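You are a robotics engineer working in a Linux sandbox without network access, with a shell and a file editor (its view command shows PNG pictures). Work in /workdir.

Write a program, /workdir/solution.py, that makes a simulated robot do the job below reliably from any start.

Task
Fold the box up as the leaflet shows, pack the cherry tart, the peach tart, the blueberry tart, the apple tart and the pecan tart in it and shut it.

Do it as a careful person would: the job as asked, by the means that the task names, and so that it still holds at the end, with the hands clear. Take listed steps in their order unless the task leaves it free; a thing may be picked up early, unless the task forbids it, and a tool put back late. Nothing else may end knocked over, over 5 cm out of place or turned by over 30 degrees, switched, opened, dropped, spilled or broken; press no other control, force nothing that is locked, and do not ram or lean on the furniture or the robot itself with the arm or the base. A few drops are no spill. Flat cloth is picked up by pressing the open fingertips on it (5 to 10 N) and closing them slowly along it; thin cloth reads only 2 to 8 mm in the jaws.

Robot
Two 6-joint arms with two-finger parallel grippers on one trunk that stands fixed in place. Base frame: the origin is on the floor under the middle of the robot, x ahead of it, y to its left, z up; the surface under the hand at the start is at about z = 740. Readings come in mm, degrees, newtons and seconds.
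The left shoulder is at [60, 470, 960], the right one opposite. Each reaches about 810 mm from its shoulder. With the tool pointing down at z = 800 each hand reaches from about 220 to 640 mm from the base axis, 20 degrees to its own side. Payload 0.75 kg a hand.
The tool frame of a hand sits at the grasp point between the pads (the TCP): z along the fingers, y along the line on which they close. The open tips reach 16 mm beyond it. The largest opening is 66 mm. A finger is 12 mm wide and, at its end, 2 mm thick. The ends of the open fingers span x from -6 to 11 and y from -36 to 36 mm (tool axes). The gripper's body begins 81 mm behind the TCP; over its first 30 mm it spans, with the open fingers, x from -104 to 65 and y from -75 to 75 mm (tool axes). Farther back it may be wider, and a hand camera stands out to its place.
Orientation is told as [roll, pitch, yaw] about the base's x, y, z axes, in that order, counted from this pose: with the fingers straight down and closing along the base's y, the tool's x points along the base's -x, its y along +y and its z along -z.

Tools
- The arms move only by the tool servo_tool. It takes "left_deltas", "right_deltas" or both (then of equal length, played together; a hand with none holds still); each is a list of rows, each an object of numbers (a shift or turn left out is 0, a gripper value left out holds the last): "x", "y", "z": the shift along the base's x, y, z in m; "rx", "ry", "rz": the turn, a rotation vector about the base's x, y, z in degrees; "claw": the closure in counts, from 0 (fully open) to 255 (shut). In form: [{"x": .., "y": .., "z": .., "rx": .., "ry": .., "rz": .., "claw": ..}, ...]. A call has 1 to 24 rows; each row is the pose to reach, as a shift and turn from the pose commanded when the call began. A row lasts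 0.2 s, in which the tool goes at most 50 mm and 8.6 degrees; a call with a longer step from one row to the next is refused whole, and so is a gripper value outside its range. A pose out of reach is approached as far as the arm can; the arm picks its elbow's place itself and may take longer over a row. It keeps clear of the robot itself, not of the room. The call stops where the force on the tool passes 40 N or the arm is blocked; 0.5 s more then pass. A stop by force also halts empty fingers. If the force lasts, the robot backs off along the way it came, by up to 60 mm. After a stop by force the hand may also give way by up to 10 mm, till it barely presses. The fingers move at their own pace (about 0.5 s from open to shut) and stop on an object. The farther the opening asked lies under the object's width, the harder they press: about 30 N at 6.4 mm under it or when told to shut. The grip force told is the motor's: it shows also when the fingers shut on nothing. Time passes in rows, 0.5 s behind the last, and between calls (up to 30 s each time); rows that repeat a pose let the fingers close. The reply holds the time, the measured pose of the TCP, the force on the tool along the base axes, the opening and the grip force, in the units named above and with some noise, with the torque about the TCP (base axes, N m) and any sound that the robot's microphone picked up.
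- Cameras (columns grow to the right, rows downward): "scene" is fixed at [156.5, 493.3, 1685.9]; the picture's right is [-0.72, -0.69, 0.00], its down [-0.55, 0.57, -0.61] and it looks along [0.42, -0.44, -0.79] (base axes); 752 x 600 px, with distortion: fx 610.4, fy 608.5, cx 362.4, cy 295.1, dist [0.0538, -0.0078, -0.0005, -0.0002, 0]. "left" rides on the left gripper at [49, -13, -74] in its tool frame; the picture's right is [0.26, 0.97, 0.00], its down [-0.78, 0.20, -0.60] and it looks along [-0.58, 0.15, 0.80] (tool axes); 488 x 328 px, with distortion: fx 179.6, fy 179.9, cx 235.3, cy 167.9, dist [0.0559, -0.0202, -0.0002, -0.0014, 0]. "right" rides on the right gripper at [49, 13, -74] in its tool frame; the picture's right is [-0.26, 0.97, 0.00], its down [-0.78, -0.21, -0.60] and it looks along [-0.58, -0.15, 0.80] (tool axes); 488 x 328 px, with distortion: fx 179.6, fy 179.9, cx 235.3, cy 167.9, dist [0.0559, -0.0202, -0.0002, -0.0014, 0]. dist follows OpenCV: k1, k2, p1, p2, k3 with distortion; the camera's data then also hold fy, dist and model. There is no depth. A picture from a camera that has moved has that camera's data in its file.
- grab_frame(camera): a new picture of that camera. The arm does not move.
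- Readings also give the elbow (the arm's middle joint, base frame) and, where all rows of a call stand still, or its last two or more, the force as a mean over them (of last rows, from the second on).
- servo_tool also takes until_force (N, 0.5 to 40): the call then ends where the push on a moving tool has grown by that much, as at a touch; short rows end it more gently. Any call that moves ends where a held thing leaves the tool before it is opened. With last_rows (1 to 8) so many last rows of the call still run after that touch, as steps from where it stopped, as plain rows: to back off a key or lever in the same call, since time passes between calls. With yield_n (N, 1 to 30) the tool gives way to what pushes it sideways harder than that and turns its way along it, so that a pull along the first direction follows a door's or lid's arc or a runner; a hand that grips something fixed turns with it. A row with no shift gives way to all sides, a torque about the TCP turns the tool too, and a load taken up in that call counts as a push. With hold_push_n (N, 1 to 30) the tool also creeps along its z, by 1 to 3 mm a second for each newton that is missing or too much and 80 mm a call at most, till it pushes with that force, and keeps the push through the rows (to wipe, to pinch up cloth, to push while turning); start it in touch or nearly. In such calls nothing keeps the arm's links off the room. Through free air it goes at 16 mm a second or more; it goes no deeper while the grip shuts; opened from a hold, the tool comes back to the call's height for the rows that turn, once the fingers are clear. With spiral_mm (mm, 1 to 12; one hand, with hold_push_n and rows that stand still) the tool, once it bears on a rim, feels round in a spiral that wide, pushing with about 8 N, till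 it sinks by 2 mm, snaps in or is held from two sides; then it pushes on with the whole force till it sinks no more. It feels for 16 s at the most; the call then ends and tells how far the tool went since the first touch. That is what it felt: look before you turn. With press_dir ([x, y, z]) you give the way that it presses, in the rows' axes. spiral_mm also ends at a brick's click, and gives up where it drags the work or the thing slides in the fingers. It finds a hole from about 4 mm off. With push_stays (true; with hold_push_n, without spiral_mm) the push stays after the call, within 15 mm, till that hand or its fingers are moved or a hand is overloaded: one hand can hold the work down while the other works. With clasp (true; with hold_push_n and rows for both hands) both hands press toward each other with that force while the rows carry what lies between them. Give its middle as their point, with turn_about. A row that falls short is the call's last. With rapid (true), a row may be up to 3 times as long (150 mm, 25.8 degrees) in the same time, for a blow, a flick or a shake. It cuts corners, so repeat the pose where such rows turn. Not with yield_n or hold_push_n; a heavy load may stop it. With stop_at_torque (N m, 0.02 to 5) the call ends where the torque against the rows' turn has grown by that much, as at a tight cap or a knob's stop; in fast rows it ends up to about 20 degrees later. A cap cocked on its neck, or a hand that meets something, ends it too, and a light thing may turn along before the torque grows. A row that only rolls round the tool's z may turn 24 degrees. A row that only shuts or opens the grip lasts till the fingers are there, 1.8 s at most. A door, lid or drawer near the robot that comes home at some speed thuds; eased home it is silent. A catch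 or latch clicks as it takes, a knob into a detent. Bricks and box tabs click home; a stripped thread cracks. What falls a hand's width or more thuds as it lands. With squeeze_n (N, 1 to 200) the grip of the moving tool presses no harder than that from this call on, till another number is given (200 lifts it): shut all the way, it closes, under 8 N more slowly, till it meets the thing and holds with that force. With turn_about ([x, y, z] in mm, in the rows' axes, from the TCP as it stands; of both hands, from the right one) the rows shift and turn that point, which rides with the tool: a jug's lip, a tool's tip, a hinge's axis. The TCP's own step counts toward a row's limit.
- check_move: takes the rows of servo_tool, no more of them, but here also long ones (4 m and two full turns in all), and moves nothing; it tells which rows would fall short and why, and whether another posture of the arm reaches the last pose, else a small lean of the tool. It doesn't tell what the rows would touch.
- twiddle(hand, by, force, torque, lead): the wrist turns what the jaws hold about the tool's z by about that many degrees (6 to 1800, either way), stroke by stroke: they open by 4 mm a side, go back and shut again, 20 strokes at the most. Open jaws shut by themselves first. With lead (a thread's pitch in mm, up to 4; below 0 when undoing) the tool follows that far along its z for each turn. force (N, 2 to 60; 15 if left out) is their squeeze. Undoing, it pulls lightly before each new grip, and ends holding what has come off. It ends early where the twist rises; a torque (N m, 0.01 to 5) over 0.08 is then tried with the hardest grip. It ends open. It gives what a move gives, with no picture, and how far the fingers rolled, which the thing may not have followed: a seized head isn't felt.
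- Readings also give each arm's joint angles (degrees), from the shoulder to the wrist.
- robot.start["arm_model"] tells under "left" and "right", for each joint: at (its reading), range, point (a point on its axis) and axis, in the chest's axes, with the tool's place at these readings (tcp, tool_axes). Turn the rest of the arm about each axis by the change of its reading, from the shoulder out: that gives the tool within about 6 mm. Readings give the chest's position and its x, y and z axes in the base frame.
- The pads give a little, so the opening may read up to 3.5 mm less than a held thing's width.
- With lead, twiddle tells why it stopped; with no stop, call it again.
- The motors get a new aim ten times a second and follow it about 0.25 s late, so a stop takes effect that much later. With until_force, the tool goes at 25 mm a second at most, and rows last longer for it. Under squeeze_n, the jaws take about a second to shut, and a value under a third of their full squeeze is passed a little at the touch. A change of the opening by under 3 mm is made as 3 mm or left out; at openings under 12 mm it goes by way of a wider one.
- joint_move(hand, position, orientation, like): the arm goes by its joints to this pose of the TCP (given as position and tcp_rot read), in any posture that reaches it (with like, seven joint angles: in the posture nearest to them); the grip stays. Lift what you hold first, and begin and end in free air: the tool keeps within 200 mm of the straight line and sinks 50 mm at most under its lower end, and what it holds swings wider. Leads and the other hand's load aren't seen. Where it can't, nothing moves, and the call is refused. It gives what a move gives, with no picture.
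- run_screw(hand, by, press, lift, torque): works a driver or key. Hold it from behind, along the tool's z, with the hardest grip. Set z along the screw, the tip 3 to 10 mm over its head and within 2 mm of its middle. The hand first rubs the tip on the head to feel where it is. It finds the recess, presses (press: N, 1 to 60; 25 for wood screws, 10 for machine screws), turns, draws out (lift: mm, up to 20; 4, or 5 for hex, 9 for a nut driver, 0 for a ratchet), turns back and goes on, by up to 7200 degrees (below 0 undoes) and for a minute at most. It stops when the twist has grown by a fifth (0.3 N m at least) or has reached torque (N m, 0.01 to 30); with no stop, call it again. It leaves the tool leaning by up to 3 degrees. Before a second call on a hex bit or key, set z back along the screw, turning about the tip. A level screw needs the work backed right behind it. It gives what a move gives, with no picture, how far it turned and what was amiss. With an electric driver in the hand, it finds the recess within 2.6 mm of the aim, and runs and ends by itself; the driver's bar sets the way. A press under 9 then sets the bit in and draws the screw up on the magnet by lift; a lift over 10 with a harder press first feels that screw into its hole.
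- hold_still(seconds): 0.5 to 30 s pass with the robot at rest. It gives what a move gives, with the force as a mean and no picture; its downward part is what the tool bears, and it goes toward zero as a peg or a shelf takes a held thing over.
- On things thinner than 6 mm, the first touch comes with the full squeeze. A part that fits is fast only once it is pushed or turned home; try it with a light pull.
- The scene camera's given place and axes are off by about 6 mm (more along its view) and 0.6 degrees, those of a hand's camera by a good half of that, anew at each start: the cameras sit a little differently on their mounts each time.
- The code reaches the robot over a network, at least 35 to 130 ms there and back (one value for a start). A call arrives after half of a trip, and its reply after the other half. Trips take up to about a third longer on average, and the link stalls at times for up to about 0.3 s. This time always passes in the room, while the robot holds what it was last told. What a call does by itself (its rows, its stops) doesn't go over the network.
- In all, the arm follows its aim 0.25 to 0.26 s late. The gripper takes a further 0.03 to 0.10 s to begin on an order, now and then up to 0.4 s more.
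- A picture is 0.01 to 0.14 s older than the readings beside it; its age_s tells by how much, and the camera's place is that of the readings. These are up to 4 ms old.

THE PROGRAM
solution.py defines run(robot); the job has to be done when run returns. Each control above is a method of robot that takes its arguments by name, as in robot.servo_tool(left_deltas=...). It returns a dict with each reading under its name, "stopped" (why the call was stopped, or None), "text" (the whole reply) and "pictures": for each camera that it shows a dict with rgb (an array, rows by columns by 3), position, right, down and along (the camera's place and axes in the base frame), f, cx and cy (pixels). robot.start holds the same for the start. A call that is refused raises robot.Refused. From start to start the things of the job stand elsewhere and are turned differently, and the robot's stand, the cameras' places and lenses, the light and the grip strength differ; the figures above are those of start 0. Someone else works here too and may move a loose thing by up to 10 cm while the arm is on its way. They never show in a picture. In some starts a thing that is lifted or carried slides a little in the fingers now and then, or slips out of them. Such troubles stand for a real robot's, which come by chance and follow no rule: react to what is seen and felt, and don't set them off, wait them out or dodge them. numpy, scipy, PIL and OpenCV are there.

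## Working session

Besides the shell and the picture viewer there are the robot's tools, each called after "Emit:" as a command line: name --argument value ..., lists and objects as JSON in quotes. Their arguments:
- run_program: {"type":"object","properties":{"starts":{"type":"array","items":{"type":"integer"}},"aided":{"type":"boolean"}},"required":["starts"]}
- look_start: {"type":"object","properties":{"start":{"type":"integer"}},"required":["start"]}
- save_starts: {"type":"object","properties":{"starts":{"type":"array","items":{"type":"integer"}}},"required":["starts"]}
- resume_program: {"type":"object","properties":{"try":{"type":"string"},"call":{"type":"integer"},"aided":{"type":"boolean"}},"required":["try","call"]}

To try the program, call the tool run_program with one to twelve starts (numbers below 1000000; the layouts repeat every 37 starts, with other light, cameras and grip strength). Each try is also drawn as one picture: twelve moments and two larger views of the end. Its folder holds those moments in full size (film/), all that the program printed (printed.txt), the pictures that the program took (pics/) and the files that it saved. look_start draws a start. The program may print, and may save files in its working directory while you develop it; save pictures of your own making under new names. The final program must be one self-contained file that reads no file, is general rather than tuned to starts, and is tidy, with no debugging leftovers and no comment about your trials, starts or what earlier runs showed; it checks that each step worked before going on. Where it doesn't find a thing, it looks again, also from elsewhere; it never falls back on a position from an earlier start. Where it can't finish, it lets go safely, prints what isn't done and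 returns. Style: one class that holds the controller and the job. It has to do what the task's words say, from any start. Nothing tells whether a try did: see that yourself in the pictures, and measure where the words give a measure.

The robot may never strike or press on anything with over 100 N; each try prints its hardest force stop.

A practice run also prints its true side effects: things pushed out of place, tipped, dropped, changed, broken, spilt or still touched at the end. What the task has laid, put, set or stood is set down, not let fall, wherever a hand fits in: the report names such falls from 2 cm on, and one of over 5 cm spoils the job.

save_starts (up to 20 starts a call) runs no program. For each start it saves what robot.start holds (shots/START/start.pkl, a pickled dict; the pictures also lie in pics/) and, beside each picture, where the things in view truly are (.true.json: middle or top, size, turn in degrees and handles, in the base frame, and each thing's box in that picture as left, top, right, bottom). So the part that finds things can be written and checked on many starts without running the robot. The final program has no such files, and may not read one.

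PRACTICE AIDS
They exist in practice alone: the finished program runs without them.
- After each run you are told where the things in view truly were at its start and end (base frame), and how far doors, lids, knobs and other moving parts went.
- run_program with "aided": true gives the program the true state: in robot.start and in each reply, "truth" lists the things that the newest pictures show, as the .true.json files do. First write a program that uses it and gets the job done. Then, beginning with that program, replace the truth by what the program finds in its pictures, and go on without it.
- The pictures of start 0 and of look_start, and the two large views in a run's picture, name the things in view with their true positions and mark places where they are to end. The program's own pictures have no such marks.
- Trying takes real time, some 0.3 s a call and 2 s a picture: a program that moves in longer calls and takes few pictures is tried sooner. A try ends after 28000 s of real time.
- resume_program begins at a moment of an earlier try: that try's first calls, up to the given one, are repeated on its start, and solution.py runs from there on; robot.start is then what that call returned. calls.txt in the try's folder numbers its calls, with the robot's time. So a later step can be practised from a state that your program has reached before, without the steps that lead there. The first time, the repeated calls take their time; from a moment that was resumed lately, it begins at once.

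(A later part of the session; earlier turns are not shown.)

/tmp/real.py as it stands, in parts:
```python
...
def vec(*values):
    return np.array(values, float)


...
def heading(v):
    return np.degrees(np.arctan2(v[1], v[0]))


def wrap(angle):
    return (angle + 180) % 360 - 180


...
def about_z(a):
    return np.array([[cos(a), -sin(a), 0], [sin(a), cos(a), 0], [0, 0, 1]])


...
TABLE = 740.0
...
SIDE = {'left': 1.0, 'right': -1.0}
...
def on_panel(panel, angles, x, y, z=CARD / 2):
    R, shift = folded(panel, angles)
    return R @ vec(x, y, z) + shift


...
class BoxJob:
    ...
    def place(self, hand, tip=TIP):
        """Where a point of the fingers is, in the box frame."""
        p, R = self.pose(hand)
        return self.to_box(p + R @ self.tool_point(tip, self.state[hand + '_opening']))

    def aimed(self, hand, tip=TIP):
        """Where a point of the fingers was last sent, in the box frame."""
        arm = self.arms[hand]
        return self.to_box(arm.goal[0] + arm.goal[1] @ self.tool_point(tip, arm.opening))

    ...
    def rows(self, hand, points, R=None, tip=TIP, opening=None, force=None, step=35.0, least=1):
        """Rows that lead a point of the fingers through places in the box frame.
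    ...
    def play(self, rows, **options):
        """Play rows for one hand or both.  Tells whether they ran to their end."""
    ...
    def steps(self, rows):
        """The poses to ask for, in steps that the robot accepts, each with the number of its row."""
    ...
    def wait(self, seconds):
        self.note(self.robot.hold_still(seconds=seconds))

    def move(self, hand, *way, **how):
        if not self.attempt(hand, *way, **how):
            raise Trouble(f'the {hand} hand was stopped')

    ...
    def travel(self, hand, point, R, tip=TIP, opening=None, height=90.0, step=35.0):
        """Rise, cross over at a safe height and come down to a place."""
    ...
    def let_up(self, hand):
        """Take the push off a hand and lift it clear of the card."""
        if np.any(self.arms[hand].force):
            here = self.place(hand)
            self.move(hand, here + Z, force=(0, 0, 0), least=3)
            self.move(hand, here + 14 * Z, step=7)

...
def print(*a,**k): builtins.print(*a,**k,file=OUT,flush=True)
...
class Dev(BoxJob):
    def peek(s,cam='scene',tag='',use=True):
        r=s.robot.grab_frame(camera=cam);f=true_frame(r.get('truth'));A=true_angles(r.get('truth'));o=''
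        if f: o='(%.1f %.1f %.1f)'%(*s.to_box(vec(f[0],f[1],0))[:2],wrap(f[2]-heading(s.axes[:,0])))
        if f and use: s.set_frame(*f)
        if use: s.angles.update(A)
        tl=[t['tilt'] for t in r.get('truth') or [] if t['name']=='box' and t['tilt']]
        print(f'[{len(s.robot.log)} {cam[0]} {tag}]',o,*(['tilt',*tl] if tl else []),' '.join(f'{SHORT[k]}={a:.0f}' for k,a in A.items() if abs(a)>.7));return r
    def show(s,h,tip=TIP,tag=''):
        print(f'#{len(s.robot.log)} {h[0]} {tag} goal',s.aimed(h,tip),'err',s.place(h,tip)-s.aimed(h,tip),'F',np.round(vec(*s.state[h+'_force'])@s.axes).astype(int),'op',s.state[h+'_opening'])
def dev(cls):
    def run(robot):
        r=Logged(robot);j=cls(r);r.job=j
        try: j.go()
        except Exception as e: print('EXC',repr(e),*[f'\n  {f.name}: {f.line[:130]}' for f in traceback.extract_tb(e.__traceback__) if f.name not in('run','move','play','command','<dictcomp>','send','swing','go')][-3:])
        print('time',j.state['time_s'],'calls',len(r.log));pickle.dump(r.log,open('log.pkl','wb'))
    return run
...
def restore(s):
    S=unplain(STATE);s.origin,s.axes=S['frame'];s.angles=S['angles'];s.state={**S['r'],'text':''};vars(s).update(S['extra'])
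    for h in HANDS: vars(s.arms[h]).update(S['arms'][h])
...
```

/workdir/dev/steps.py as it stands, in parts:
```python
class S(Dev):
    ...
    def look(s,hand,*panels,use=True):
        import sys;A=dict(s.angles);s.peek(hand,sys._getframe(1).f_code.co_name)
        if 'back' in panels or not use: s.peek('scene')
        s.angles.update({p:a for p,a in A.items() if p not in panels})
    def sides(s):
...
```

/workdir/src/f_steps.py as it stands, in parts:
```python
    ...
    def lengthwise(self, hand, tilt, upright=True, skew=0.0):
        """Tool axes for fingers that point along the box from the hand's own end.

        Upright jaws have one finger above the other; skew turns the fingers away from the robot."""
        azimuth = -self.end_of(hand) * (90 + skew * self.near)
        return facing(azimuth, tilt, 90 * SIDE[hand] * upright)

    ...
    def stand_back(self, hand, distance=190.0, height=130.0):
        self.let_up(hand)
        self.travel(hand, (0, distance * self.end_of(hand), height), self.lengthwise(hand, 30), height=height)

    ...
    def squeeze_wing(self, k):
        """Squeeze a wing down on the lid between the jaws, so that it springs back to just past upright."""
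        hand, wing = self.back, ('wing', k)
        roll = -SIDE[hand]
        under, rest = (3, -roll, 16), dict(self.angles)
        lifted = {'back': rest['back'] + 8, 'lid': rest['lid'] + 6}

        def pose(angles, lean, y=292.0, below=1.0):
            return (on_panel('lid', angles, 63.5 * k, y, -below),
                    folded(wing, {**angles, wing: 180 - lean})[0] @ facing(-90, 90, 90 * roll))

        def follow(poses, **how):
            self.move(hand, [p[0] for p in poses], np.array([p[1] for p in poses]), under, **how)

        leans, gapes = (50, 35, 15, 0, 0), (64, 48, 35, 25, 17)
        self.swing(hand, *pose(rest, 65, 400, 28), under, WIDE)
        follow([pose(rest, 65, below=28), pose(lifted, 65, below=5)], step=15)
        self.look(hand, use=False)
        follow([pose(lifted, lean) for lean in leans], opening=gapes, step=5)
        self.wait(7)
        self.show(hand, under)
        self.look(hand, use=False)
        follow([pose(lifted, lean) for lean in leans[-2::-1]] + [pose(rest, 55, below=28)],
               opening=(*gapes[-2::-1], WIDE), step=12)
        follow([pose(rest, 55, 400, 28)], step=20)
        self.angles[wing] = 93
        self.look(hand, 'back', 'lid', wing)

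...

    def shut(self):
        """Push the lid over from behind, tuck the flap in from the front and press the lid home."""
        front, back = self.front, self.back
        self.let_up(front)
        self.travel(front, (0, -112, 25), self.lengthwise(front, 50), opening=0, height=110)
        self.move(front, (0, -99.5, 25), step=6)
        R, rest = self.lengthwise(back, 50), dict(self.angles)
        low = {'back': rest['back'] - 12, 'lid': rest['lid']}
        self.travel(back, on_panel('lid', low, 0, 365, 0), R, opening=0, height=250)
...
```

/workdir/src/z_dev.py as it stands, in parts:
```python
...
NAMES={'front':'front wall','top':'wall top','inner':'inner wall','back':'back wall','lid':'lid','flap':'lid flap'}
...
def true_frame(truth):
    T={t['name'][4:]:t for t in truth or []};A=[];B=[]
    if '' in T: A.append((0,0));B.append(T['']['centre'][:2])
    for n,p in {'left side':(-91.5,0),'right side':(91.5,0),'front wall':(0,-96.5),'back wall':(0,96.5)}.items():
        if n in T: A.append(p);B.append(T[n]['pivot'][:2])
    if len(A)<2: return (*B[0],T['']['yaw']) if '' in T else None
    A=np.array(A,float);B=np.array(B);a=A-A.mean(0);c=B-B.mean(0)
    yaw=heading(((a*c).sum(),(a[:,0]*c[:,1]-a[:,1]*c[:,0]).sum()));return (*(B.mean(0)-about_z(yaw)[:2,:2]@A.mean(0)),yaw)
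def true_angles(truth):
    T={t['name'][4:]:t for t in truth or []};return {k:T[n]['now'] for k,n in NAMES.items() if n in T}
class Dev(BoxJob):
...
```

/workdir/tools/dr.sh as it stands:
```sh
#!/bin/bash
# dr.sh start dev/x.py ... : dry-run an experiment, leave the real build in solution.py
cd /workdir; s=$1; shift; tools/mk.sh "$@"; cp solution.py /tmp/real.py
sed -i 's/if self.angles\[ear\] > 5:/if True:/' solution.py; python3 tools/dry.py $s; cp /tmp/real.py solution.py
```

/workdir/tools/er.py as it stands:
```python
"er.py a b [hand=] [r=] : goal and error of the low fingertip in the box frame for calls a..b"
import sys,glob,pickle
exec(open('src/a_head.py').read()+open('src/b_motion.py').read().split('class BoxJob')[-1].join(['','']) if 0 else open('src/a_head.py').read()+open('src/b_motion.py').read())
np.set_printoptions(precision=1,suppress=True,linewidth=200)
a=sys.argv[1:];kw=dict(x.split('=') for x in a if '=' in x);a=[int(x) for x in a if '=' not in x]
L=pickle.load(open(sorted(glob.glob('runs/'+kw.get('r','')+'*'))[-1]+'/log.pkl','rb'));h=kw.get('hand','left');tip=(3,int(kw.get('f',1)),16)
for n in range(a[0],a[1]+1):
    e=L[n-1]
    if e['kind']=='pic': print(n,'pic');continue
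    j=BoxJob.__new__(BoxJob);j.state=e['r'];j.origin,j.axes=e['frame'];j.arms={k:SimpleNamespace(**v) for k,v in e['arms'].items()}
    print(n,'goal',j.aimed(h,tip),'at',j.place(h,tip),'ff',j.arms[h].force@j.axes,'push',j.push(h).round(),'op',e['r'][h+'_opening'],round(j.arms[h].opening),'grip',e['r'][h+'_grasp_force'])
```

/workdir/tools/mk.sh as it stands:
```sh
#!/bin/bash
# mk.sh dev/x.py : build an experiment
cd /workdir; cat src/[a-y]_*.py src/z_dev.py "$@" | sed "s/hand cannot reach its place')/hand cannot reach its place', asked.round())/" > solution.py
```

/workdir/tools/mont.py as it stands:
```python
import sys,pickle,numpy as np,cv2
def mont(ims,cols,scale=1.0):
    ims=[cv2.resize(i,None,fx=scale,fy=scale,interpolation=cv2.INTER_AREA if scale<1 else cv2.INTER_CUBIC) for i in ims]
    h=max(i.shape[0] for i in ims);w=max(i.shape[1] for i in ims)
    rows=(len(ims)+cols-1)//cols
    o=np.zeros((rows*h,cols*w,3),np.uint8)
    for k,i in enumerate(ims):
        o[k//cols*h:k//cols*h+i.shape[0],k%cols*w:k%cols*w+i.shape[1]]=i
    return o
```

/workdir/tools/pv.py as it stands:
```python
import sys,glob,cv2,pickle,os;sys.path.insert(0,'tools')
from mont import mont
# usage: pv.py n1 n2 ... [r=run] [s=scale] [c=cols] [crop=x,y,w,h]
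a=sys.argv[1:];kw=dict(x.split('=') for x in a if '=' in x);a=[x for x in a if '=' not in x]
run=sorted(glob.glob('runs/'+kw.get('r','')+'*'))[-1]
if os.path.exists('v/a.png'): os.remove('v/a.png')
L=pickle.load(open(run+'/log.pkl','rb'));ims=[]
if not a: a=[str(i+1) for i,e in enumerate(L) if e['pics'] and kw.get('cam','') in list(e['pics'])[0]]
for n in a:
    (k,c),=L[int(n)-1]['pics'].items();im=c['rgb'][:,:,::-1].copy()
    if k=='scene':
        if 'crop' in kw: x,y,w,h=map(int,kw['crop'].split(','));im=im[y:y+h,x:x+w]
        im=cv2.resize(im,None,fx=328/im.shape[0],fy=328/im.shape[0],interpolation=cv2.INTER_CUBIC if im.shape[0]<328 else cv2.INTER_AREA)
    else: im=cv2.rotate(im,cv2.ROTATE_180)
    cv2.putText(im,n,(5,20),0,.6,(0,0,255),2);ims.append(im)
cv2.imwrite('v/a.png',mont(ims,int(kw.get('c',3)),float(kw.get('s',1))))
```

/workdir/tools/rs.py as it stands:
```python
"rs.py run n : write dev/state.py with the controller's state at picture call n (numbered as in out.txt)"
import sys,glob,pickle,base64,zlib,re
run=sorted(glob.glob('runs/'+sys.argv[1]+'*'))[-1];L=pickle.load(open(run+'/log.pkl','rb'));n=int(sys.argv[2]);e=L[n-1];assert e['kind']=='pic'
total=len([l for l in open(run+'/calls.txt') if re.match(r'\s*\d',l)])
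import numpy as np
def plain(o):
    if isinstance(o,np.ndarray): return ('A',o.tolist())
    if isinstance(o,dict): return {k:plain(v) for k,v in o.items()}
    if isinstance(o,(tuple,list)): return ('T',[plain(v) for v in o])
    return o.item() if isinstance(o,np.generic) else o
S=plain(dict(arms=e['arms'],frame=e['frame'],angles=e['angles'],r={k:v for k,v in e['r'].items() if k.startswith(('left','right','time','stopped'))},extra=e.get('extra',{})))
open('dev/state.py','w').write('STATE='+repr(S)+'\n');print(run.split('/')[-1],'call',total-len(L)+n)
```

```bash
cd /workdir; cat $(ls -d runs/*|tail -1)/out.txt | sed -E 's/ (S|FE|BE)[-+]=[0-9]+//g; s/ (front|top|inner)=[0-9]+//g'; head -1 $(ls -d runs/*|tail -1)/out.txt
```

```text
[6 l go] (0.2 -0.0 0.2)
[14 l slip_beneath] (-0.3 0.0 -0.2)
[28 l slip_beneath] (-1.5 -1.0 0.8) lid=4
[30 r raise_back] (0.2 -0.0 0.2)
[32 r raise_back] (0.6 -0.5 -0.3)
[36 r raise_back] (0.8 0.1 -0.1) back=87
[41 r fold_wing] (0.4 -0.0 -0.5) back=58 lid=3 W+=129
[42 s ] (0.0 0.0 0.0) back=58 lid=3 W+=129
[46 r fold_wing] (0.2 -0.0 -0.2) back=35
[47 s ] (0.0 0.0 0.0) back=35
[51 r squeeze_wing] (-0.1 -0.1 0.1) W+=74
[52 s ] (0.0 0.0 0.0) W+=74
#54 r  goal [ 63.5 245.2 128.4] err [ 2.5 -0.1 -1. ] F [2 1 2] op 17.2
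[55 r squeeze_wing] (0.1 -0.3 0.4) flap=1 W+=150
[56 s ] (0.0 0.0 0.0) flap=1 W+=150
[59 r squeeze_wing] (0.0 -0.0 -0.0) back=36 flap=1
[60 s ] (0.0 0.0 0.0) back=36 flap=1
[67 l lid] (4.1 2.1 5.5) back=32 flap=1
[72 r take] (0.2 -0.0 0.0) back=32
[73 s ] (0.0 0.0 0.0) back=32
[79 r fold_wing] (1.8 0.6 -1.0) lid=-2 flap=-9 W-=127
[80 s ] (0.0 0.0 0.0) lid=-2 flap=-9 W-=127
[84 r fold_wing] (1.5 0.3 -0.7) back=34 flap=-1
[85 s ] (0.0 0.0 0.0) back=34 flap=-1
[88 r squeeze_wing] (0.1 -0.1 -0.0) flap=-1 W-=73
[89 s ] (0.0 0.0 0.0) flap=-1 W-=73
   !90 stopped in row 16 (right hand): the held thing left the tool; the commanded pose is now the measured
#93 r  goal [-63.5 245.9 127.6] err [ 0.5  1.6 -0. ] F [-1  2  2] op 15.9
[94 r squeeze_wing] (3.0 -1.2 -1.5) flap=1 W-=152
[95 s ] (0.0 0.0 0.0) flap=1 W-=152
[98 r squeeze_wing] (0.7 -0.0 -0.6) flap=1
[99 s ] (0.0 0.0 0.0) flap=1
[104 r take] (0.1 -0.1 -0.1) back=36 flap=1
[105 s ] (0.0 0.0 0.0) back=36 flap=1
#109 r  goal [ -0.  278.1 140.5] err [-0.7 -0.7  1.6] F [5 4 2] op 2.0
[110 r fold_flap] (0.0 -0.9 0.2) flap=97 W-=90 W+=86
[111 s ] (0.0 0.0 0.0) flap=97 W-=90 W+=86
[115 r lid] (-0.1 0.1 0.1) back=30 flap=54
[116 s ] (0.0 0.0 0.0) back=30 flap=54
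time 579.0 calls 116
[6 l go] (0.2 -0.0 0.2) front=89 top=89 inner=90 S-=89 FE-=90 BE-=85 S+=90 BE+=88
```

```bash
cd /workdir; python3 - <<'E'
s=open('src/f_steps.py').read()
s=s.replace("(64, 48, 35, 25, 17)","(64, 48, 35, 25, 13)")
a=s.index("    def shut(self):")
s=s[:a]+'''    def swing_lid(self):
        """Push the lid most of the way over with the upper finger; the lower one comes to lie behind the box."""
        front, back = self.front, self.back
        high, rest = (3, -SIDE[back], 16), vec(self.angles['back'] - 10, self.angles['lid'])

        def behind(wall, lid, y):
            return on_panel('lid', {'back': wall, 'lid': lid}, 0, y, 0)

        self.let_up(front)
        self.travel(front, (0, -112, 30), self.lengthwise(front, 50), opening=0, height=110)
        self.move(front, (0, -100, 30), step=6)
        self.travel(back, behind(*rest, 360), self.lengthwise(back, 72), high, 0, height=200)
        self.move(back, [behind(*a, 308) for a in np.linspace(rest, (72, 20), 7)], tip=high, step=15)
        self.look(front, use=False)
        self.move(back, behind(84, 15, 182), self.lengthwise(back, 57), high, 60, step=10)
        self.look(front, use=False)
        self.move(back, [behind(87, a, 182) for a in range(22, 63, 8)], tip=high, force=(0, -1, -2), step=3)
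        self.show(back, high)
        self.look(front, use=False)
        self.angles.update(back=87, lid=62)

    def tuck_flap(self):
        """Push the flap in from the front, lower the lid by it and press the lid home."""
        front, back = self.front, self.back
        high, low = (3, -SIDE[back], 16), (3, SIDE[back], 16)

        def on_flap(lid, flap, above=1.5):
            return on_panel('flap', {'back': 88, 'lid': lid, 'flap': flap}, 0, 353, -above)

        self.move(front, [(0, -150, 60), (0, -150, 140), on_flap(62, 54, 15)], step=25)
        self.move(front, on_flap(64, 58), step=4)
        self.look(front, use=False)
        stand = self.aimed(back, low)
        self.play({front: self.rows(front, [on_flap(*a) for a in ((67, 72), (70, 88), (72.5, 105))],
                                    force=(0, 3, 0), step=3),
                   back: self.rows(back, stand, tip=low, force=(0, -2.5, 0), least=14)})
        self.show(front);self.show(back, low)
        self.look(front, use=False)
        self.move(front, [on_flap(*a) for a in ((76, 108), (79, 106), (82, 103))], step=3)
        self.show(front);self.show(back, low)
        self.look(front, use=False)
        self.move(back, on_panel('lid', {'back': 88, 'lid': 82}, 0, 182, 0), self.lengthwise(back, 57), high, 42,
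                  force=(0, -2, -3), step=3)
        self.look(front, use=False)
        self.play({front: self.rows(front, [(0, -112, 62), (0, -112, 95)], force=(0, 0, 0), step=6),
                   back: self.rows(back, self.aimed(back), force=(0, 0, -3), least=4)})
        self.look(front, use=False)
        self.move(front, [(0, -70, 95), (0, -70, 53)], self.lengthwise(front, 25), step=5)
        self.move(front, (0, -70, 52), force=(0, 0, -6), least=4)
        self.wait(6)
        self.show(front)
        self.look(front, use=False)
        self.move(back, self.aimed(back) + vec(0, 25, 25), force=(0, 0, 0), step=8)
        self.let_up(front)
        self.look(front, use=False)
        self.stand_back(front)
        self.stand_back(back)
        self.look(front, 'back', 'lid')
'''
open('src/f_steps.py','w').write(s)
s=open('dev/steps.py').read()
s=s.replace("        if 'back' in panels or not use: s.peek('scene')\n","        if 'back' in panels: s.peek('scene')\n")
open('dev/steps.py','w').write(s)
E
cat > dev/f4.py <<'E'
class E(S):
    def go(s):
        s.restore();s.angles.update(back=30,lid=0)
        s.swing_lid();s.tuck_flap();s.wait(30);s.peek('left');s.peek('scene')
run=dev(E)
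E
python3 tools/rs.py 052 116; ZL=35 tools/dr.sh 16 dev/state.py dev/steps.py dev/f4.py
python3 - <<'E'
import pickle
L=pickle.load(open('/workdir/runs/052_start16/log.pkl','rb'))
for n in (47,116): print([ (t['name'],t.get('now')) for t in L[n-1]['truth']])
E
```

```text
052_start16 call 328
6 {'zl': 32} swing_lid : self.travel(front, (0, -112, 30), self.lengthwise(front, 50), opening=0, height=110)
11 {'zl': 32, 'zr': 31} swing_lid : self.move(back, [behind(*a, 308) for a in np.linspace(rest, (72, 20), 7)], tip=high, step=
13 {'zl': 32} swing_lid : self.move(back, behind(84, 15, 182), self.lengthwise(back, 57), high, 60, step=10)
15 {'zl': 32, 'zr': 32} swing_lid : self.move(back, [behind(87, a, 182) for a in range(22, 63, 8)], tip=high, force=(0, -1, -2
17 {'zr': 32} tuck_flap : self.move(front, [(0, -150, 60), (0, -150, 140), on_flap(62, 54, 15)], step=25)
22 {'zr': 33} tuck_flap : self.move(front, [on_flap(*a) for a in ((76, 108), (79, 106), (82, 103))], step=3)
24 {'zr': 26} tuck_flap : self.move(back, on_panel('lid', {'back': 88, 'lid': 82}, 0, 182, 0), self.lengthwise(back,
32 {'zr': 32} tuck_flap : self.move(back, self.aimed(back) + vec(0, 25, 25), force=(0, 0, 0), step=8)
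calls 44 time 94
[('box', None), ('cherry tart', None), ('box inside', None), ('peach tart', None), ('blueberry tart', None), ('apple tart', None), ('pecan tart', None), ('box inner wall', 89.8), ('box front wall', 89.4), ('box wall top', 89.4), ('box left side', 89.2), ('box right side', 90.1), ('box left back ear', 84.9), ('box right back ear', 88.6), ('box back wall', 34.7), ('box lid flap', 0.0)]
[('box', None), ('cherry tart', None), ('box inside', None), ('peach tart', None), ('blueberry tart', None), ('apple tart', None), ('pecan tart', None), ('box inner wall', 89.8), ('box lid flap', 54.3), ('box front wall', 89.4), ('box wall top', 89.3), ('box left side', 89.2), ('box right side', 90.1), ('box left back ear', 84.9), ('box right back ear', 88.4), ('box back wall', 30.1)]
```

```bash
cd /workdir; python3 - <<'E'
s=open('src/z_dev.py').read()
s=s.replace("""    T={t['name'][4:]:t for t in truth or []};return {k:T[n]['now'] for k,n in NAMES.items() if n in T}""",
"""    T={t['name'][4:]:t for t in truth or []};A={k:T[n]['now'] for k,n in NAMES.items() if n in T};f=true_frame(truth)
    if 'flap' in A and 'back' in A and 'lid' not in A and f:
        d=(vec(*T['lid flap']['pivot'])-vec(f[0],f[1],TABLE))@about_z(f[2])-on_panel('back',A,0,145);A['lid']=wrap(heading(d[1:])-A['back'])
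    return A""")
open('src/z_dev.py','w').write(s)
E
tools/mk.sh dev/state.py dev/steps.py dev/f4.py
cat > tools/o.sh <<'E'
#!/bin/bash
# o.sh [run] : dev output without the tray's angles
cd /workdir; cat $(ls -d runs/$1*|tail -1)/out.txt | sed -E 's/ (S|FE|BE)[-+]=(8[4-9]|9[0-3])//g; s/ (front|top|inner)=(8[7-9]|9[0-2])//g'
E
chmod +x tools/o.sh
```

```text
(no output)
```

Emit:
resume_program --try "052_start16" --call 328 --aided true

```text
start 16: the program ran to its end; ended at 679 s after 44 calls; force stops 0; side effects: none; picture: runs/053_start16/film.png
truly, at the start (base frame, mm): box middle [349.0, 18.0, 741.0], turned 176.0 degrees; cherry tart middle [596.0, -591.0, 760.0], turned 21.0 degrees; box inside top [349.0, 17.0, 743.0], turned 176.0 degrees; peach tart middle [568.0, -506.0, 760.0], turned 61.0 degrees; blueberry tart middle [531.0, -424.0, 760.0], turned 101.0 degrees; apple tart middle [508.0, 412.0, 760.0], turned 141.0 degrees; pecan tart middle [471.0, 499.0, 760.0], turned -179.0 degrees; box front wall middle [357.0, 139.0, 741.0], turned to -0.0 degrees (shut 90.0, open 0.0); box wall top middle [359.0, 166.0, 741.0], turned to -0.0 degrees (shut 90.0, open 0.0); box inner wall middle [361.0, 193.0, 741.0], turned to 0.0 degrees (shut 90.0, open 0.0); box right front ear middle [242.0, 149.0, 741.0], turned to -0.0 degrees (shut 90.0, open 0.0); box right side middle [233.0, 26.0, 741.0], turned to 0.0 degrees (shut 90.0, open 0.0); box left front ear middle [472.0, 133.0, 741.0], turned to -0.0 degrees (shut 90.0, open 0.0); box left side middle [464.0, 10.0, 741.0], turned to 0.0 degrees (shut 90.0, open 0.0); box back wall middle [340.0, -102.0, 741.0], turned to -0.0 degrees (shut 90.0, open 0.0); box lid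 flap middle [325.0, -328.0, 741.0], turned to 0.0 degrees (shut 90.0, open 0.0)
truly, at the end (base frame, mm): box middle [350.0, 19.0, 741.0], turned -177.0 degrees; cherry tart middle [596.0, -591.0, 760.0], turned 21.0 degrees; box inside top [350.0, 17.0, 743.0], turned -177.0 degrees; peach tart middle [568.0, -506.0, 760.0], turned 61.0 degrees; blueberry tart middle [531.0, -424.0, 760.0], turned 101.0 degrees; apple tart middle [508.0, 412.0, 760.0], turned 141.0 degrees; pecan tart middle [471.0, 499.0, 760.0], turned -179.0 degrees; box lid middle [356.0, -96.0, 870.0], turned to 46.0 degrees (shut 90.0, open 0.0); box left lid wing middle [442.0, -72.0, 871.0], turned to 89.5 degrees (shut 90.0, open 0.0); box lid flap middle [355.0, -67.0, 968.0], turned to 61.4 degrees (shut 90.0, open 0.0); box right lid wing middle [268.0, -82.0, 871.0], turned to 87.9 degrees (shut 90.0, open 0.0); box wall top middle [345.0, 113.0, 790.0], turned to 89.6 degrees (shut 90.0, open 0.0); box front wall middle [345.0, 116.0, 766.0], turned to 89.4 degrees (shut 90.0, open 0.0); box back wall middle [356.0, -92.0, 760.0], turned to 51.1 degrees (shut 90.0, open 0.0); box left back ear middle [420.0, -72.0, 766.0], turned to 86.4 degrees (shut 90.0, open 0.0); box right back ear middle [291.0, -78.0, 765.0], turned to 88.5 degrees (shut 90.0, open 0.0)
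truly, parts that move: box front wall turns from 90 (shut) to 0 (open) degrees: -0 at the start, -0 to 89.5 on the way, 89.4 at the end; box wall top turns from 90 (shut) to 0 (open) degrees: -0 at the start, -0 to 89.6 on the way, 89.6 at the end; box inner wall turns from 90 (shut) to 0 (open) degrees: 0 at the start, 0 to 100 on the way, 89.6 at the end; box right front ear turns from 90 (shut) to 0 (open) degrees: -0 at the start, -0 to -0 on the way, -0 at the end; box right side turns from 90 (shut) to 0 (open) degrees: 0 at the start, 0 to 90.1 on the way, 90.1 at the end; box left front ear turns from 90 (shut) to 0 (open) degrees: -0 at the start, -0 to 89.7 on the way, 89.6 at the end; box left side turns from 90 (shut) to 0 (open) degrees: 0 at the start, 0 to 89.2 on the way, 89.2 at the end; box back wall turns from 90 (shut) to 0 (open) degrees: -0 at the start, -0 to 90.5 on the way, 51.1 at the end
```

```bash
cd /workdir; tools/o.sh; python3 tools/pv.py c=4 s=0.75
```

```text
[12 l swing_lid] (0.8 2.6 0.0) tilt 2 lid=6 flap=54 W-=90 W+=86
[14 l swing_lid] (0.2 -0.7 -0.4) back=88 lid=6 W-=90
#15 r  goal [-0.  68.1 70.3] err [-2.   0.4  1.3] F [3 5 5] op 59.9
[16 l swing_lid] (-0.0 -0.7 0.0) back=90 lid=53 flap=54
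[19 l tuck_flap] (1.2 -3.1 0.0) back=90 lid=52 flap=55
#20 l  goal [  0.  -79.3  86.4] err [6.6 6.2 2. ] F [ 3 -4  3] op 0.0
#20 r  goal [ -1.4 104.5  20. ] err [ 1.6 -8.9  3.1] F [0 1 4] op 59.9
[21 l tuck_flap] (2.8 -9.5 -0.3) back=90 lid=47 flap=54
#22 l  goal [  0.  -83.7  56.6] err [7.5 6.6 2.3] F [0 1 2] op 0.0
#22 r  goal [ -4.7 114.   20. ] err [ 1.8 -9.2  3. ] F [2 1 4] op 60.1
[23 l tuck_flap] (-0.0 -0.7 0.0) back=90 lid=47 flap=54
[25 l tuck_flap] (0.7 -18.1 -0.3) back=90 lid=59 flap=54
[27 l tuck_flap] (-0.4 -1.0 0.0) back=90 lid=64 flap=50
#30 l  goal [ -0. -70.  52.] err [ 3.1 -6.2 -9.5] F [-1 -3  2] op 0.0
[31 l tuck_flap] (0.7 1.3 0.9) back=86 lid=77 flap=106 W-=90
[35 l tuck_flap] (1.4 11.6 -0.3) back=67 lid=54 W-=90
[40 l tuck_flap] (0.2 -3.0 -0.3) back=51 lid=46 flap=61 W-=90 W+=88
[41 s ] (0.0 0.0 0.0) back=51 lid=46 flap=61 W-=90 W+=88
[43 l ] (0.0 0.0 0.0) back=51 lid=46 flap=61 W-=90 W+=88
[44 s ] (0.0 0.0 0.0) back=51 lid=46 flap=61 W-=90 W+=88
time 678.6 calls 44
```

View /workdir/v/a.png

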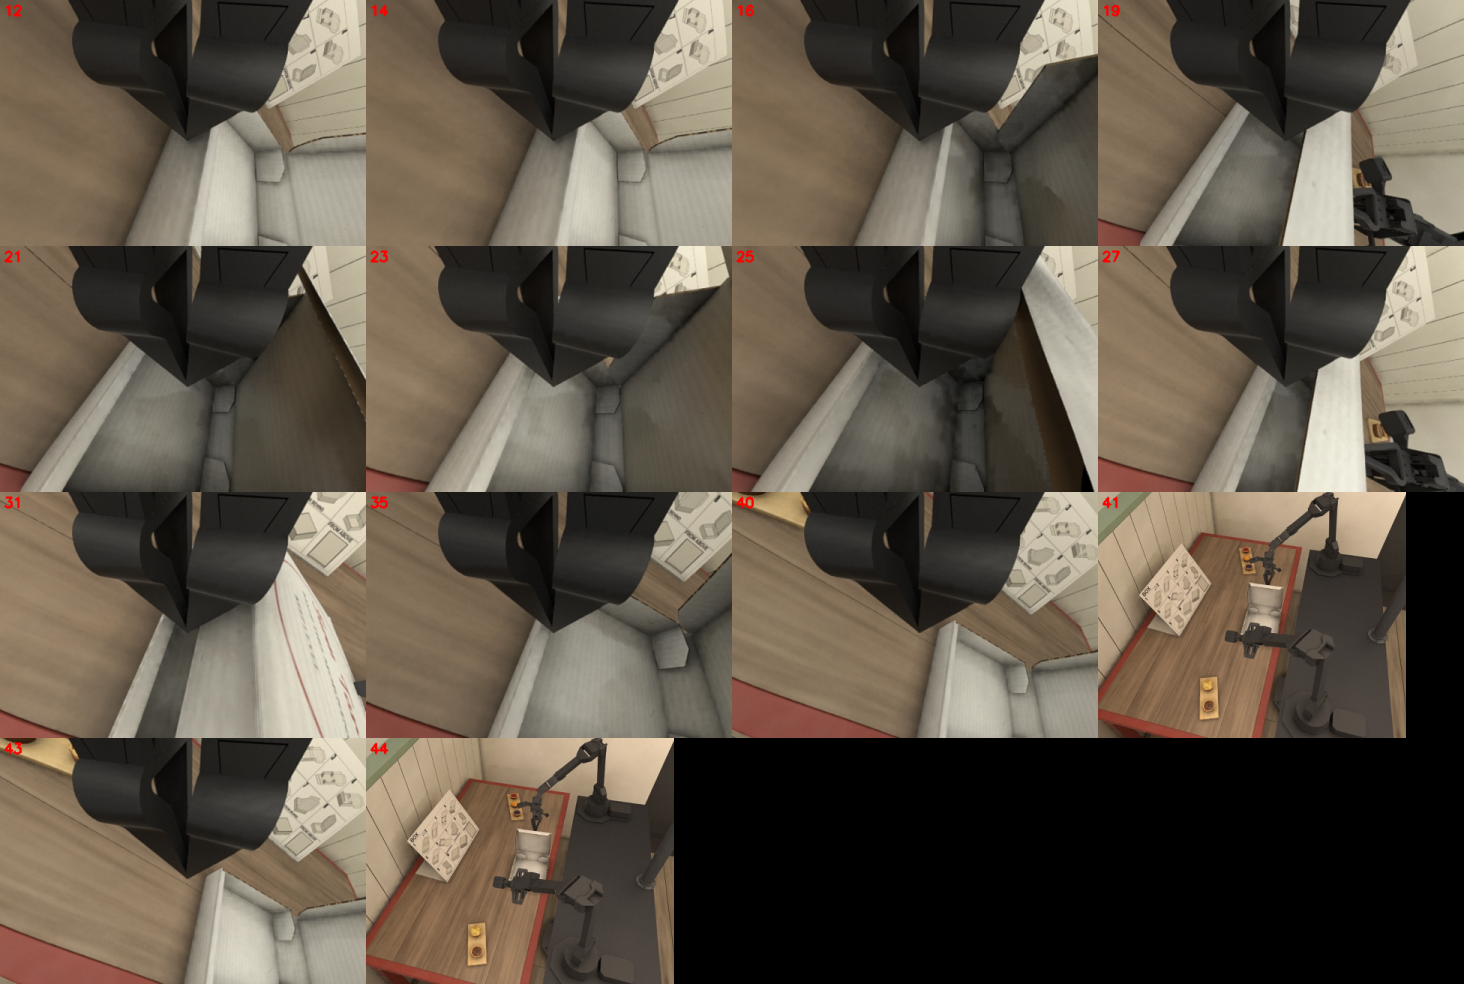

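```bash
cd /workdir; python3 - <<'E'
s=open('src/f_steps.py').read()
a=s.index("    def swing_lid(self):")
s=s[:a]+'''    def swing_lid(self):
        """Push the lid most of the way over, while the other hand keeps the box from sliding."""
        front, back = self.front, self.back
        rest = vec(self.angles['back'] - 10, self.angles['lid'])

        def behind(wall, lid, y=290.0):
            return on_panel('lid', {'back': wall, 'lid': lid}, 0, y, -1)

        self.let_up(front)
        self.travel(front, (0, -112, 30), self.lengthwise(front, 50), opening=0, height=110)
        self.move(front, (0, -100, 30), step=6)
        self.travel(back, behind(*rest, 360), self.lengthwise(back, 72), opening=0, height=220)
        self.move(back, [behind(*a) for a in np.linspace(rest, (82, max(6, rest[1])), 7)], step=15)
        self.look(front, use=False)
        self.move(back, [behind(86, a) for a in np.linspace(max(6, rest[1]) + 8, 68, 8)],
                  np.array([self.lengthwise(back, t) for t in np.linspace(70, 50, 8)]), step=10)
        self.show(back)
        self.look(front, use=False)
        self.angles.update(back=86, lid=68)

    def tuck_flap(self):
        """Push the flap in from the front, lower the lid by it and press the lid home."""
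        front, back = self.front, self.back

        def on_flap(lid, flap, above=1.5):
            return on_panel('flap', {'back': 86, 'lid': lid, 'flap': flap}, 0, 350, -above)

        self.move(front, [(0, -150, 60), (0, -150, 150), on_flap(70, 54) + vec(0, -8, 35)], step=25)
        self.move(front, [on_flap(70, 54, 12), on_flap(72, 55), on_flap(74, 56)], step=4)
        self.look(front, use=False)
        self.move(back, self.aimed(back) + vec(0, 15, 25), step=10)
        self.move(back, [(0, 120, 100), (0, 120, 40)], self.lengthwise(back, 40), step=25)
        self.look(back, use=False)
        stand, squeeze = vec(0, 101, 40), 3.5
        self.move(back, stand, step=5)
        path = [on_flap(*a) for a in ((75, 72), (76, 90), (77, 108))]
        for _ in range(5):
            self.play({front: self.rows(front, path, force=(0, squeeze, 0), step=3, least=3),
                       back: self.rows(back, stand, force=(0, -squeeze, 0), least=14 if len(path) > 1 else 3)})
            path = path[-1:]
            gap = (self.place(back) - stand - self.place(front) + path[0])[1]
            self.show(front);self.show(back)
            self.look(front, use=False)
            if gap < 2:
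                break
            squeeze += 0.25 * gap
        self.move(front, self.aimed(front) - 25 * Z, step=3)
        self.show(front);self.show(back)
        self.look(front, use=False)
        self.play({front: self.rows(front, self.aimed(front) + vec(0, -20, 6), force=(0, 0, 0), step=3),
                   back: self.rows(back, stand + 5 * Y, force=(0, 0, 0), least=7)})
        self.look(front, use=False)
        self.move(front, [(0, -112, 100), (0, -65, 100)], self.lengthwise(front, 30), step=15)
        self.look(front, use=False)
        self.move(front, (0, -65, 53), step=5)
        self.move(front, (0, -65, 52), force=(0, 0, -6), least=4)
        self.wait(6)
        self.show(front)
        self.look(front, use=False)
        self.move(back, self.aimed(back) + vec(0, 25, 25), force=(0, 0, 0), step=8)
        self.let_up(front)
        self.look(front, use=False)
        self.stand_back(front)
        self.stand_back(back)
        self.look(front, 'back', 'lid')
'''
open('src/f_steps.py','w').write(s)
E
tools/dr.sh 16 dev/state.py dev/steps.py dev/f4.py
```

```text
calls 46 time 96
```

Emit:
resume_program --try "052_start16" --call 328 --aided true

```text
start 16: the program ran to its end; ended at 679 s after 46 calls; force stops 0; side effects: none; picture: runs/054_start16/film.png
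truly, at the start (base frame, mm): box middle [349.0, 18.0, 741.0], turned 176.0 degrees; cherry tart middle [596.0, -591.0, 760.0], turned 21.0 degrees; box inside top [349.0, 17.0, 743.0], turned 176.0 degrees; peach tart middle [568.0, -506.0, 760.0], turned 61.0 degrees; blueberry tart middle [531.0, -424.0, 760.0], turned 101.0 degrees; apple tart middle [508.0, 412.0, 760.0], turned 141.0 degrees; pecan tart middle [471.0, 499.0, 760.0], turned -179.0 degrees; box front wall middle [357.0, 139.0, 741.0], turned to -0.0 degrees (shut 90.0, open 0.0); box wall top middle [359.0, 166.0, 741.0], turned to -0.0 degrees (shut 90.0, open 0.0); box inner wall middle [361.0, 193.0, 741.0], turned to 0.0 degrees (shut 90.0, open 0.0); box right front ear middle [242.0, 149.0, 741.0], turned to -0.0 degrees (shut 90.0, open 0.0); box right side middle [233.0, 26.0, 741.0], turned to 0.0 degrees (shut 90.0, open 0.0); box left front ear middle [472.0, 133.0, 741.0], turned to -0.0 degrees (shut 90.0, open 0.0); box left side middle [464.0, 10.0, 741.0], turned to 0.0 degrees (shut 90.0, open 0.0); box back wall middle [340.0, -102.0, 741.0], turned to -0.0 degrees (shut 90.0, open 0.0); box lid flap middle [325.0, -328.0, 741.0], turned to 0.0 degrees (shut 90.0, open 0.0)
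truly, at the end (base frame, mm): box middle [353.0, 61.0, 741.0], turned -179.0 degrees; cherry tart middle [596.0, -591.0, 760.0], turned 21.0 degrees; box inside top [353.0, 59.0, 743.0], turned -179.0 degrees; peach tart middle [568.0, -506.0, 760.0], turned 61.0 degrees; blueberry tart middle [531.0, -424.0, 760.0], turned 101.0 degrees; apple tart middle [508.0, 412.0, 760.0], turned 141.0 degrees; pecan tart middle [471.0, 499.0, 760.0], turned -179.0 degrees; box lid middle [355.0, -75.0, 869.0], turned to 36.8 degrees (shut 90.0, open 0.0); box lid flap middle [355.0, -68.0, 973.0], turned to 54.5 degrees (shut 90.0, open 0.0); box right lid wing middle [267.0, -58.0, 874.0], turned to 87.9 degrees (shut 90.0, open 0.0); box left lid wing middle [442.0, -55.0, 874.0], turned to 89.6 degrees (shut 90.0, open 0.0); box wall top middle [352.0, 154.0, 790.0], turned to 89.1 degrees (shut 90.0, open 0.0); box back wall middle [355.0, -52.0, 760.0], turned to 48.5 degrees (shut 90.0, open 0.0); box front wall middle [352.0, 158.0, 766.0], turned to 89.4 degrees (shut 90.0, open 0.0); box right back ear middle [290.0, -34.0, 765.0], turned to 88.4 degrees (shut 90.0, open 0.0); box left back ear middle [420.0, -33.0, 766.0], turned to 86.1 degrees (shut 90.0, open 0.0)
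truly, parts that move: box front wall turns from 90 (shut) to 0 (open) degrees: -0 at the start, -0 to 89.4 on the way, 89.4 at the end; box wall top turns from 90 (shut) to 0 (open) degrees: -0 at the start, -0 to 89.3 on the way, 89.1 at the end; box inner wall turns from 90 (shut) to 0 (open) degrees: 0 at the start, 0 to 90 on the way, 90 at the end; box right front ear turns from 90 (shut) to 0 (open) degrees: -0 at the start, -0 to -0 on the way, -0 at the end; box right side turns from 90 (shut) to 0 (open) degrees: 0 at the start, 0 to 90.1 on the way, 90.1 at the end; box left front ear turns from 90 (shut) to 0 (open) degrees: -0 at the start, -0 to -0 on the way, -0 at the end; box left side turns from 90 (shut) to 0 (open) degrees: 0 at the start, 0 to 89.2 on the way, 89.2 at the end; box back wall turns from 90 (shut) to 0 (open) degrees: -0 at the start, -0 to 90.5 on the way, 48.5 at the end
```

```bash
cd /workdir; tools/o.sh
```

```text
[12 l swing_lid] (0.5 2.0 -0.3) back=82 lid=6 flap=54 W-=90 W+=86
#13 r  goal [ -0.  -29.3 115.7] err [-0.5  0.2  0.5] F [4 5 2] op 0.0
[14 l swing_lid] (-1.3 -1.3 -0.1) back=90 lid=62 flap=45 W-=90 W+=88
[17 l tuck_flap] (-0.6 4.4 -0.3) back=90 lid=68 flap=56 W-=90 W+=88
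[20 r tuck_flap] (0.0 0.0 0.0) back=90 lid=68 flap=56 W-=90 W+=88
#22 l  goal [  0.  -77.7  81.3] err [9.  8.9 2.9] F [ 4 -4  3] op 0.0
#22 r  goal [ -0. 101.  40.] err [ 7.  -9.3  0.1] F [2 3 2] op 0.0
[23 l tuck_flap] (2.2 -36.5 -1.1) back=53 lid=37 W+=88
#24 l  goal [ -1.4 -41.2  56.3] err [10.6 10.3  3.3] F [ 4 -3  2] op 0.0
#24 r  goal [ -4.8 137.5  40. ] err [ 7.  -9.6  0.2] F [2 3 1] op 0.0
[25 l tuck_flap] (0.1 -0.6 -0.1) back=53 lid=37
[27 l tuck_flap] (1.7 -30.5 -0.9) back=51 lid=37
[29 l tuck_flap] (0.1 -0.0 0.1) back=51 lid=37 W-=90 W+=88
#32 l  goal [  0. -65.  52.] err [ 4.8 -3.9 -7.7] F [ 1 -2  2] op 0.0
[33 l tuck_flap] (-0.1 0.0 -0.1) back=51 lid=37 W-=90
[37 l tuck_flap] (0.0 -0.1 0.1) back=48 lid=37 W-=90 W+=88
[42 l tuck_flap] (0.0 0.1 0.1) back=48 lid=37 flap=54 W-=90 W+=88
[43 s ] (0.0 0.0 0.0) back=48 lid=37 flap=54 W-=90 W+=88
[45 l ] (0.0 0.0 0.0) back=48 lid=37 flap=54 W-=90 W+=88
[46 s ] (0.0 0.0 0.0) back=48 lid=37 flap=54 W-=90 W+=88
time 678.6 calls 46
```

```bash
cd /workdir; python3 tools/pv.py 12 14 17 20 23 25 c=3; python3 tools/er.py 13 23 f=0
```

```text
13 goal [   0. -102.   30.] at [  -3.  -101.7   29.5] ff [0. 0. 0.] push [ 0.  1. -2.] op 0.0 0 grip 16.0
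14 pic
15 goal [  0.  -95.8 150.9] at [ -0.6 -97.3 149.9] ff [0. 0. 0.] push [-3.  3. -1.] op 0.0 0 grip 16.1
16 goal [ -0.  -91.6 102. ] at [ -0.5 -92.2 102.9] ff [0. 0. 0.] push [ 0. -1. -2.] op 0.0 0 grip 15.8
17 pic
18 goal [  1.1 -96.1 102. ] at [  0.9 -97.2 102.3] ff [0. 0. 0.] push [-1. -1. -3.] op 0.0 0 grip 15.9
19 goal [  1.1 -96.1 102. ] at [  1.1 -97.5 101.8] ff [0. 0. 0.] push [-1. -1. -2.] op 0.0 0 grip 15.9
20 pic
21 goal [  1.  -96.1 102. ] at [  1.2 -97.7 101.5] ff [0. 0. 0.] push [-1.  0. -3.] op 0.0 0 grip 15.8
22 goal [  0.  -77.7  81.3] at [  9.  -68.8  84.2] ff [-0.   3.5  0. ] push [-4.  4. -3.] op 0.0 0 grip 16.2
23 pic
```

View /workdir/v/a.png

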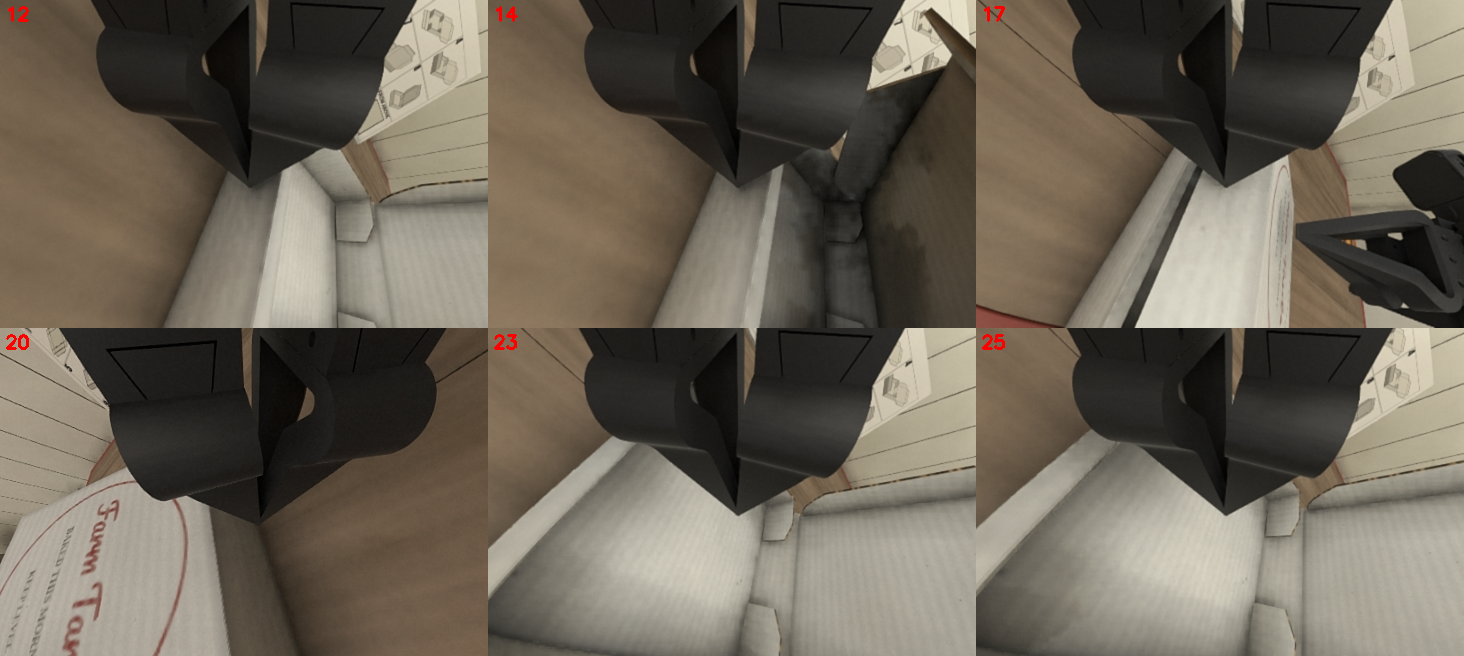

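```bash
cd /workdir; python3 tools/rs.py 054 20; cat > dev/f4.py <<'E'
class E(S):
    def go(s):
        s.restore();front,back=s.front,s.back
        def on_flap(lid, flap, above=1.5):
            return on_panel('flap', {'back': 86, 'lid': lid, 'flap': flap}, 0, 350, -above)
        stand=vec(0,101,40);s.move(back,stand,step=5);s.look(front)
        for i,a in enumerate(((74.5,64),(75,72),(75.5,81),(76,90),(76.5,99),(77,108))):
            f=3.5*(i+1)/6
            s.play({front: s.rows(front,on_flap(*a),force=(0,f,0),step=3,least=3),back: s.rows(back,stand,force=(0,-f,0),least=3)})
            s.show(front);s.show(back);s.look(front)
run=dev(E)
E
tools/mk.sh dev/state.py dev/steps.py dev/f4.py
```

```text
054_start16 call 348
```

Emit:
resume_program --try "054_start16" --call 348 --aided true

```text
start 16: the program ran to its end; ended at 625 s after 14 calls; force stops 0; side effects: tart box back is still touched; tart box flap is still touched; picture: runs/055_start16/film.png
truly, at the start (base frame, mm): box middle [349.0, 18.0, 741.0], turned 176.0 degrees; cherry tart middle [596.0, -591.0, 760.0], turned 21.0 degrees; box inside top [349.0, 17.0, 743.0], turned 176.0 degrees; peach tart middle [568.0, -506.0, 760.0], turned 61.0 degrees; blueberry tart middle [531.0, -424.0, 760.0], turned 101.0 degrees; apple tart middle [508.0, 412.0, 760.0], turned 141.0 degrees; pecan tart middle [471.0, 499.0, 760.0], turned -179.0 degrees; box front wall middle [357.0, 139.0, 741.0], turned to -0.0 degrees (shut 90.0, open 0.0); box wall top middle [359.0, 166.0, 741.0], turned to -0.0 degrees (shut 90.0, open 0.0); box inner wall middle [361.0, 193.0, 741.0], turned to 0.0 degrees (shut 90.0, open 0.0); box right front ear middle [242.0, 149.0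, 741.0], turned to -0.0 degrees (shut 90.0, open 0.0); box right side middle [233.0, 26.0, 741.0], turned to 0.0 degrees (shut 90.0, open 0.0); box left front ear middle [472.0, 133.0, 741.0], turned to -0.0 degrees (shut 90.0, open 0.0); box left side middle [464.0, 10.0, 741.0], turned to 0.0 degrees (shut 90.0, open 0.0); box back wall middle [340.0, -102.0, 741.0], turned to -0.0 degrees (shut 90.0, open 0.0); box lid flap middle [325.0, -328.0, 741.0], turned to 0.0 degrees (shut 90.0, open 0.0)
truly, at the end (base frame, mm): cherry tart middle [596.0, -591.0, 760.0], turned 21.0 degrees; peach tart middle [568.0, -506.0, 760.0], turned 61.0 degrees; blueberry tart middle [531.0, -424.0, 760.0], turned 101.0 degrees; apple tart middle [508.0, 412.0, 760.0], turned 141.0 degrees; pecan tart middle [471.0, 499.0, 760.0], turned -179.0 degrees; box lid flap middle [364.0, 82.0, 808.0], turned to 71.4 degrees (shut 90.0, open 0.0); box back wall middle [366.0, -106.0, 766.0], turned to 86.3 degrees (shut 90.0, open 0.0); box wall top middle [364.0, 86.0, 790.0], turned to 89.1 degrees (shut 90.0, open 0.0); box front wall middle [364.0, 89.0, 766.0], turned to 89.4 degrees (shut 90.0, open 0.0); box lid middle [365.0, -17.0, 807.0], turned to 82.6 degrees (shut 90.0, open 0.0); box left lid wing middle [452.0, -9.0, 789.0], turned to 89.4 degrees (shut 90.0, open 0.0); box right lid wing middle [277.0, -12.0, 789.0], turned to 87.9 degrees (shut 90.0, open 0.0); box left side middle [457.0, -6.0, 766.0], turned to 89.2 degrees (shut 90.0, open 0.0); box right side middle [274.0, -9.0, 766.0], turned to 90.1 degrees (shut 90.0, open 0.0); cooling board middle [489.0, 455.0, 745.0], turned 21.0 degrees; cooling board middle [565.0, -507.0, 745.0], turned 21.0 degrees
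truly, parts that move: box front wall turns from 90 (shut) to 0 (open) degrees: -0 at the start, -0 to 89.4 on the way, 89.4 at the end; box wall top turns from 90 (shut) to 0 (open) degrees: -0 at the start, -0 to 89.3 on the way, 89.1 at the end; box inner wall turns from 90 (shut) to 0 (open) degrees: 0 at the start, 0 to 90 on the way, 90 at the end; box right front ear turns from 90 (shut) to 0 (open) degrees: -0 at the start, -0 to -0 on the way, -0 at the end; box right side turns from 90 (shut) to 0 (open) degrees: 0 at the start, 0 to 90.1 on the way, 90.1 at the end; box left front ear turns from 90 (shut) to 0 (open) degrees: -0 at the start, -0 to -0 on the way, -0 at the end; box left side turns from 90 (shut) to 0 (open) degrees: 0 at the start, 0 to 89.2 on the way, 89.2 at the end; box back wall turns from 90 (shut) to 0 (open) degrees: -0 at the start, -0 to 90.5 on the way, 86.3 at the end
```

```bash
cd /workdir; tools/o.sh; python3 tools/pv.py c=4 s=0.75
```

```text
[2 l go] (0.0 0.0 0.0) back=90 lid=69 flap=56 W-=90 W+=88
#3 l  goal [  0.  -90.4  97.7] err [-0.2  0.1  0.5] F [ 5 -7  4] op 0.0
#3 r  goal [ -0. 101.  40.] err [-1.5 -2.   0.5] F [-1  2  2] op 0.0
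[4 l go] (-0.8 -0.7 -0.5) back=90 lid=68 flap=77 W-=90 W+=88
#5 l  goal [  0.  -88.8  93.7] err [ 0.2  0.9 -0.2] F [ 6 -6  4] op 0.0
#5 r  goal [ -0. 101.  40.] err [-1.7 -1.6  0.2] F [2 4 2] op 0.0
[6 l go] (-0.7 -0.1 -0.2) back=90 lid=69 flap=84 W-=90 W+=88
#7 l  goal [ -0.  -86.5  89.8] err [1.2 1.7 1.2] F [ 4 -9  4] op 0.0
#7 r  goal [ -0. 101.  40.] err [-1.3 -1.7  0.2] F [1 6 3] op 0.0
[8 l go] (-0.0 -0.3 -0.1) back=90 lid=73 flap=88 W-=90 W+=88
#9 l  goal [ -0.  -83.8  86.4] err [ 0.7 -0.6 -0.4] F [  5 -15   5] op 0.0
#9 r  goal [ -0. 101.  40.] err [-1.3 -0.  -0.3] F [ 3 13  4] op 0.0
[10 l go] (-0.8 -0.2 -0.1) back=87 lid=81 flap=69 W-=90 W+=88
#11 l  goal [ -0.  -80.9  83.6] err [ 0.1 -2.4 -1.3] F [  6 -23   7] op 0.0
#11 r  goal [ -0. 101.  40.] err [-1.5  1.3 -0.5] F [ 3 17  6] op 0.0
[12 l go] (-0.7 0.4 -0.3) back=86 lid=83 flap=71 W-=89 W+=88
#13 l  goal [  0.  -77.7  81.3] err [-1.7 -4.2  0.2] F [  5 -25   9] op 0.0
#13 r  goal [  0. 101.  40.] err [-1.1  2.3 -1.3] F [ 0 17  6] op 0.0
[14 l go] (-1.7 1.9 -1.0) back=86 lid=83 flap=71 W-=89 W+=88
time 624.7 calls 14
```

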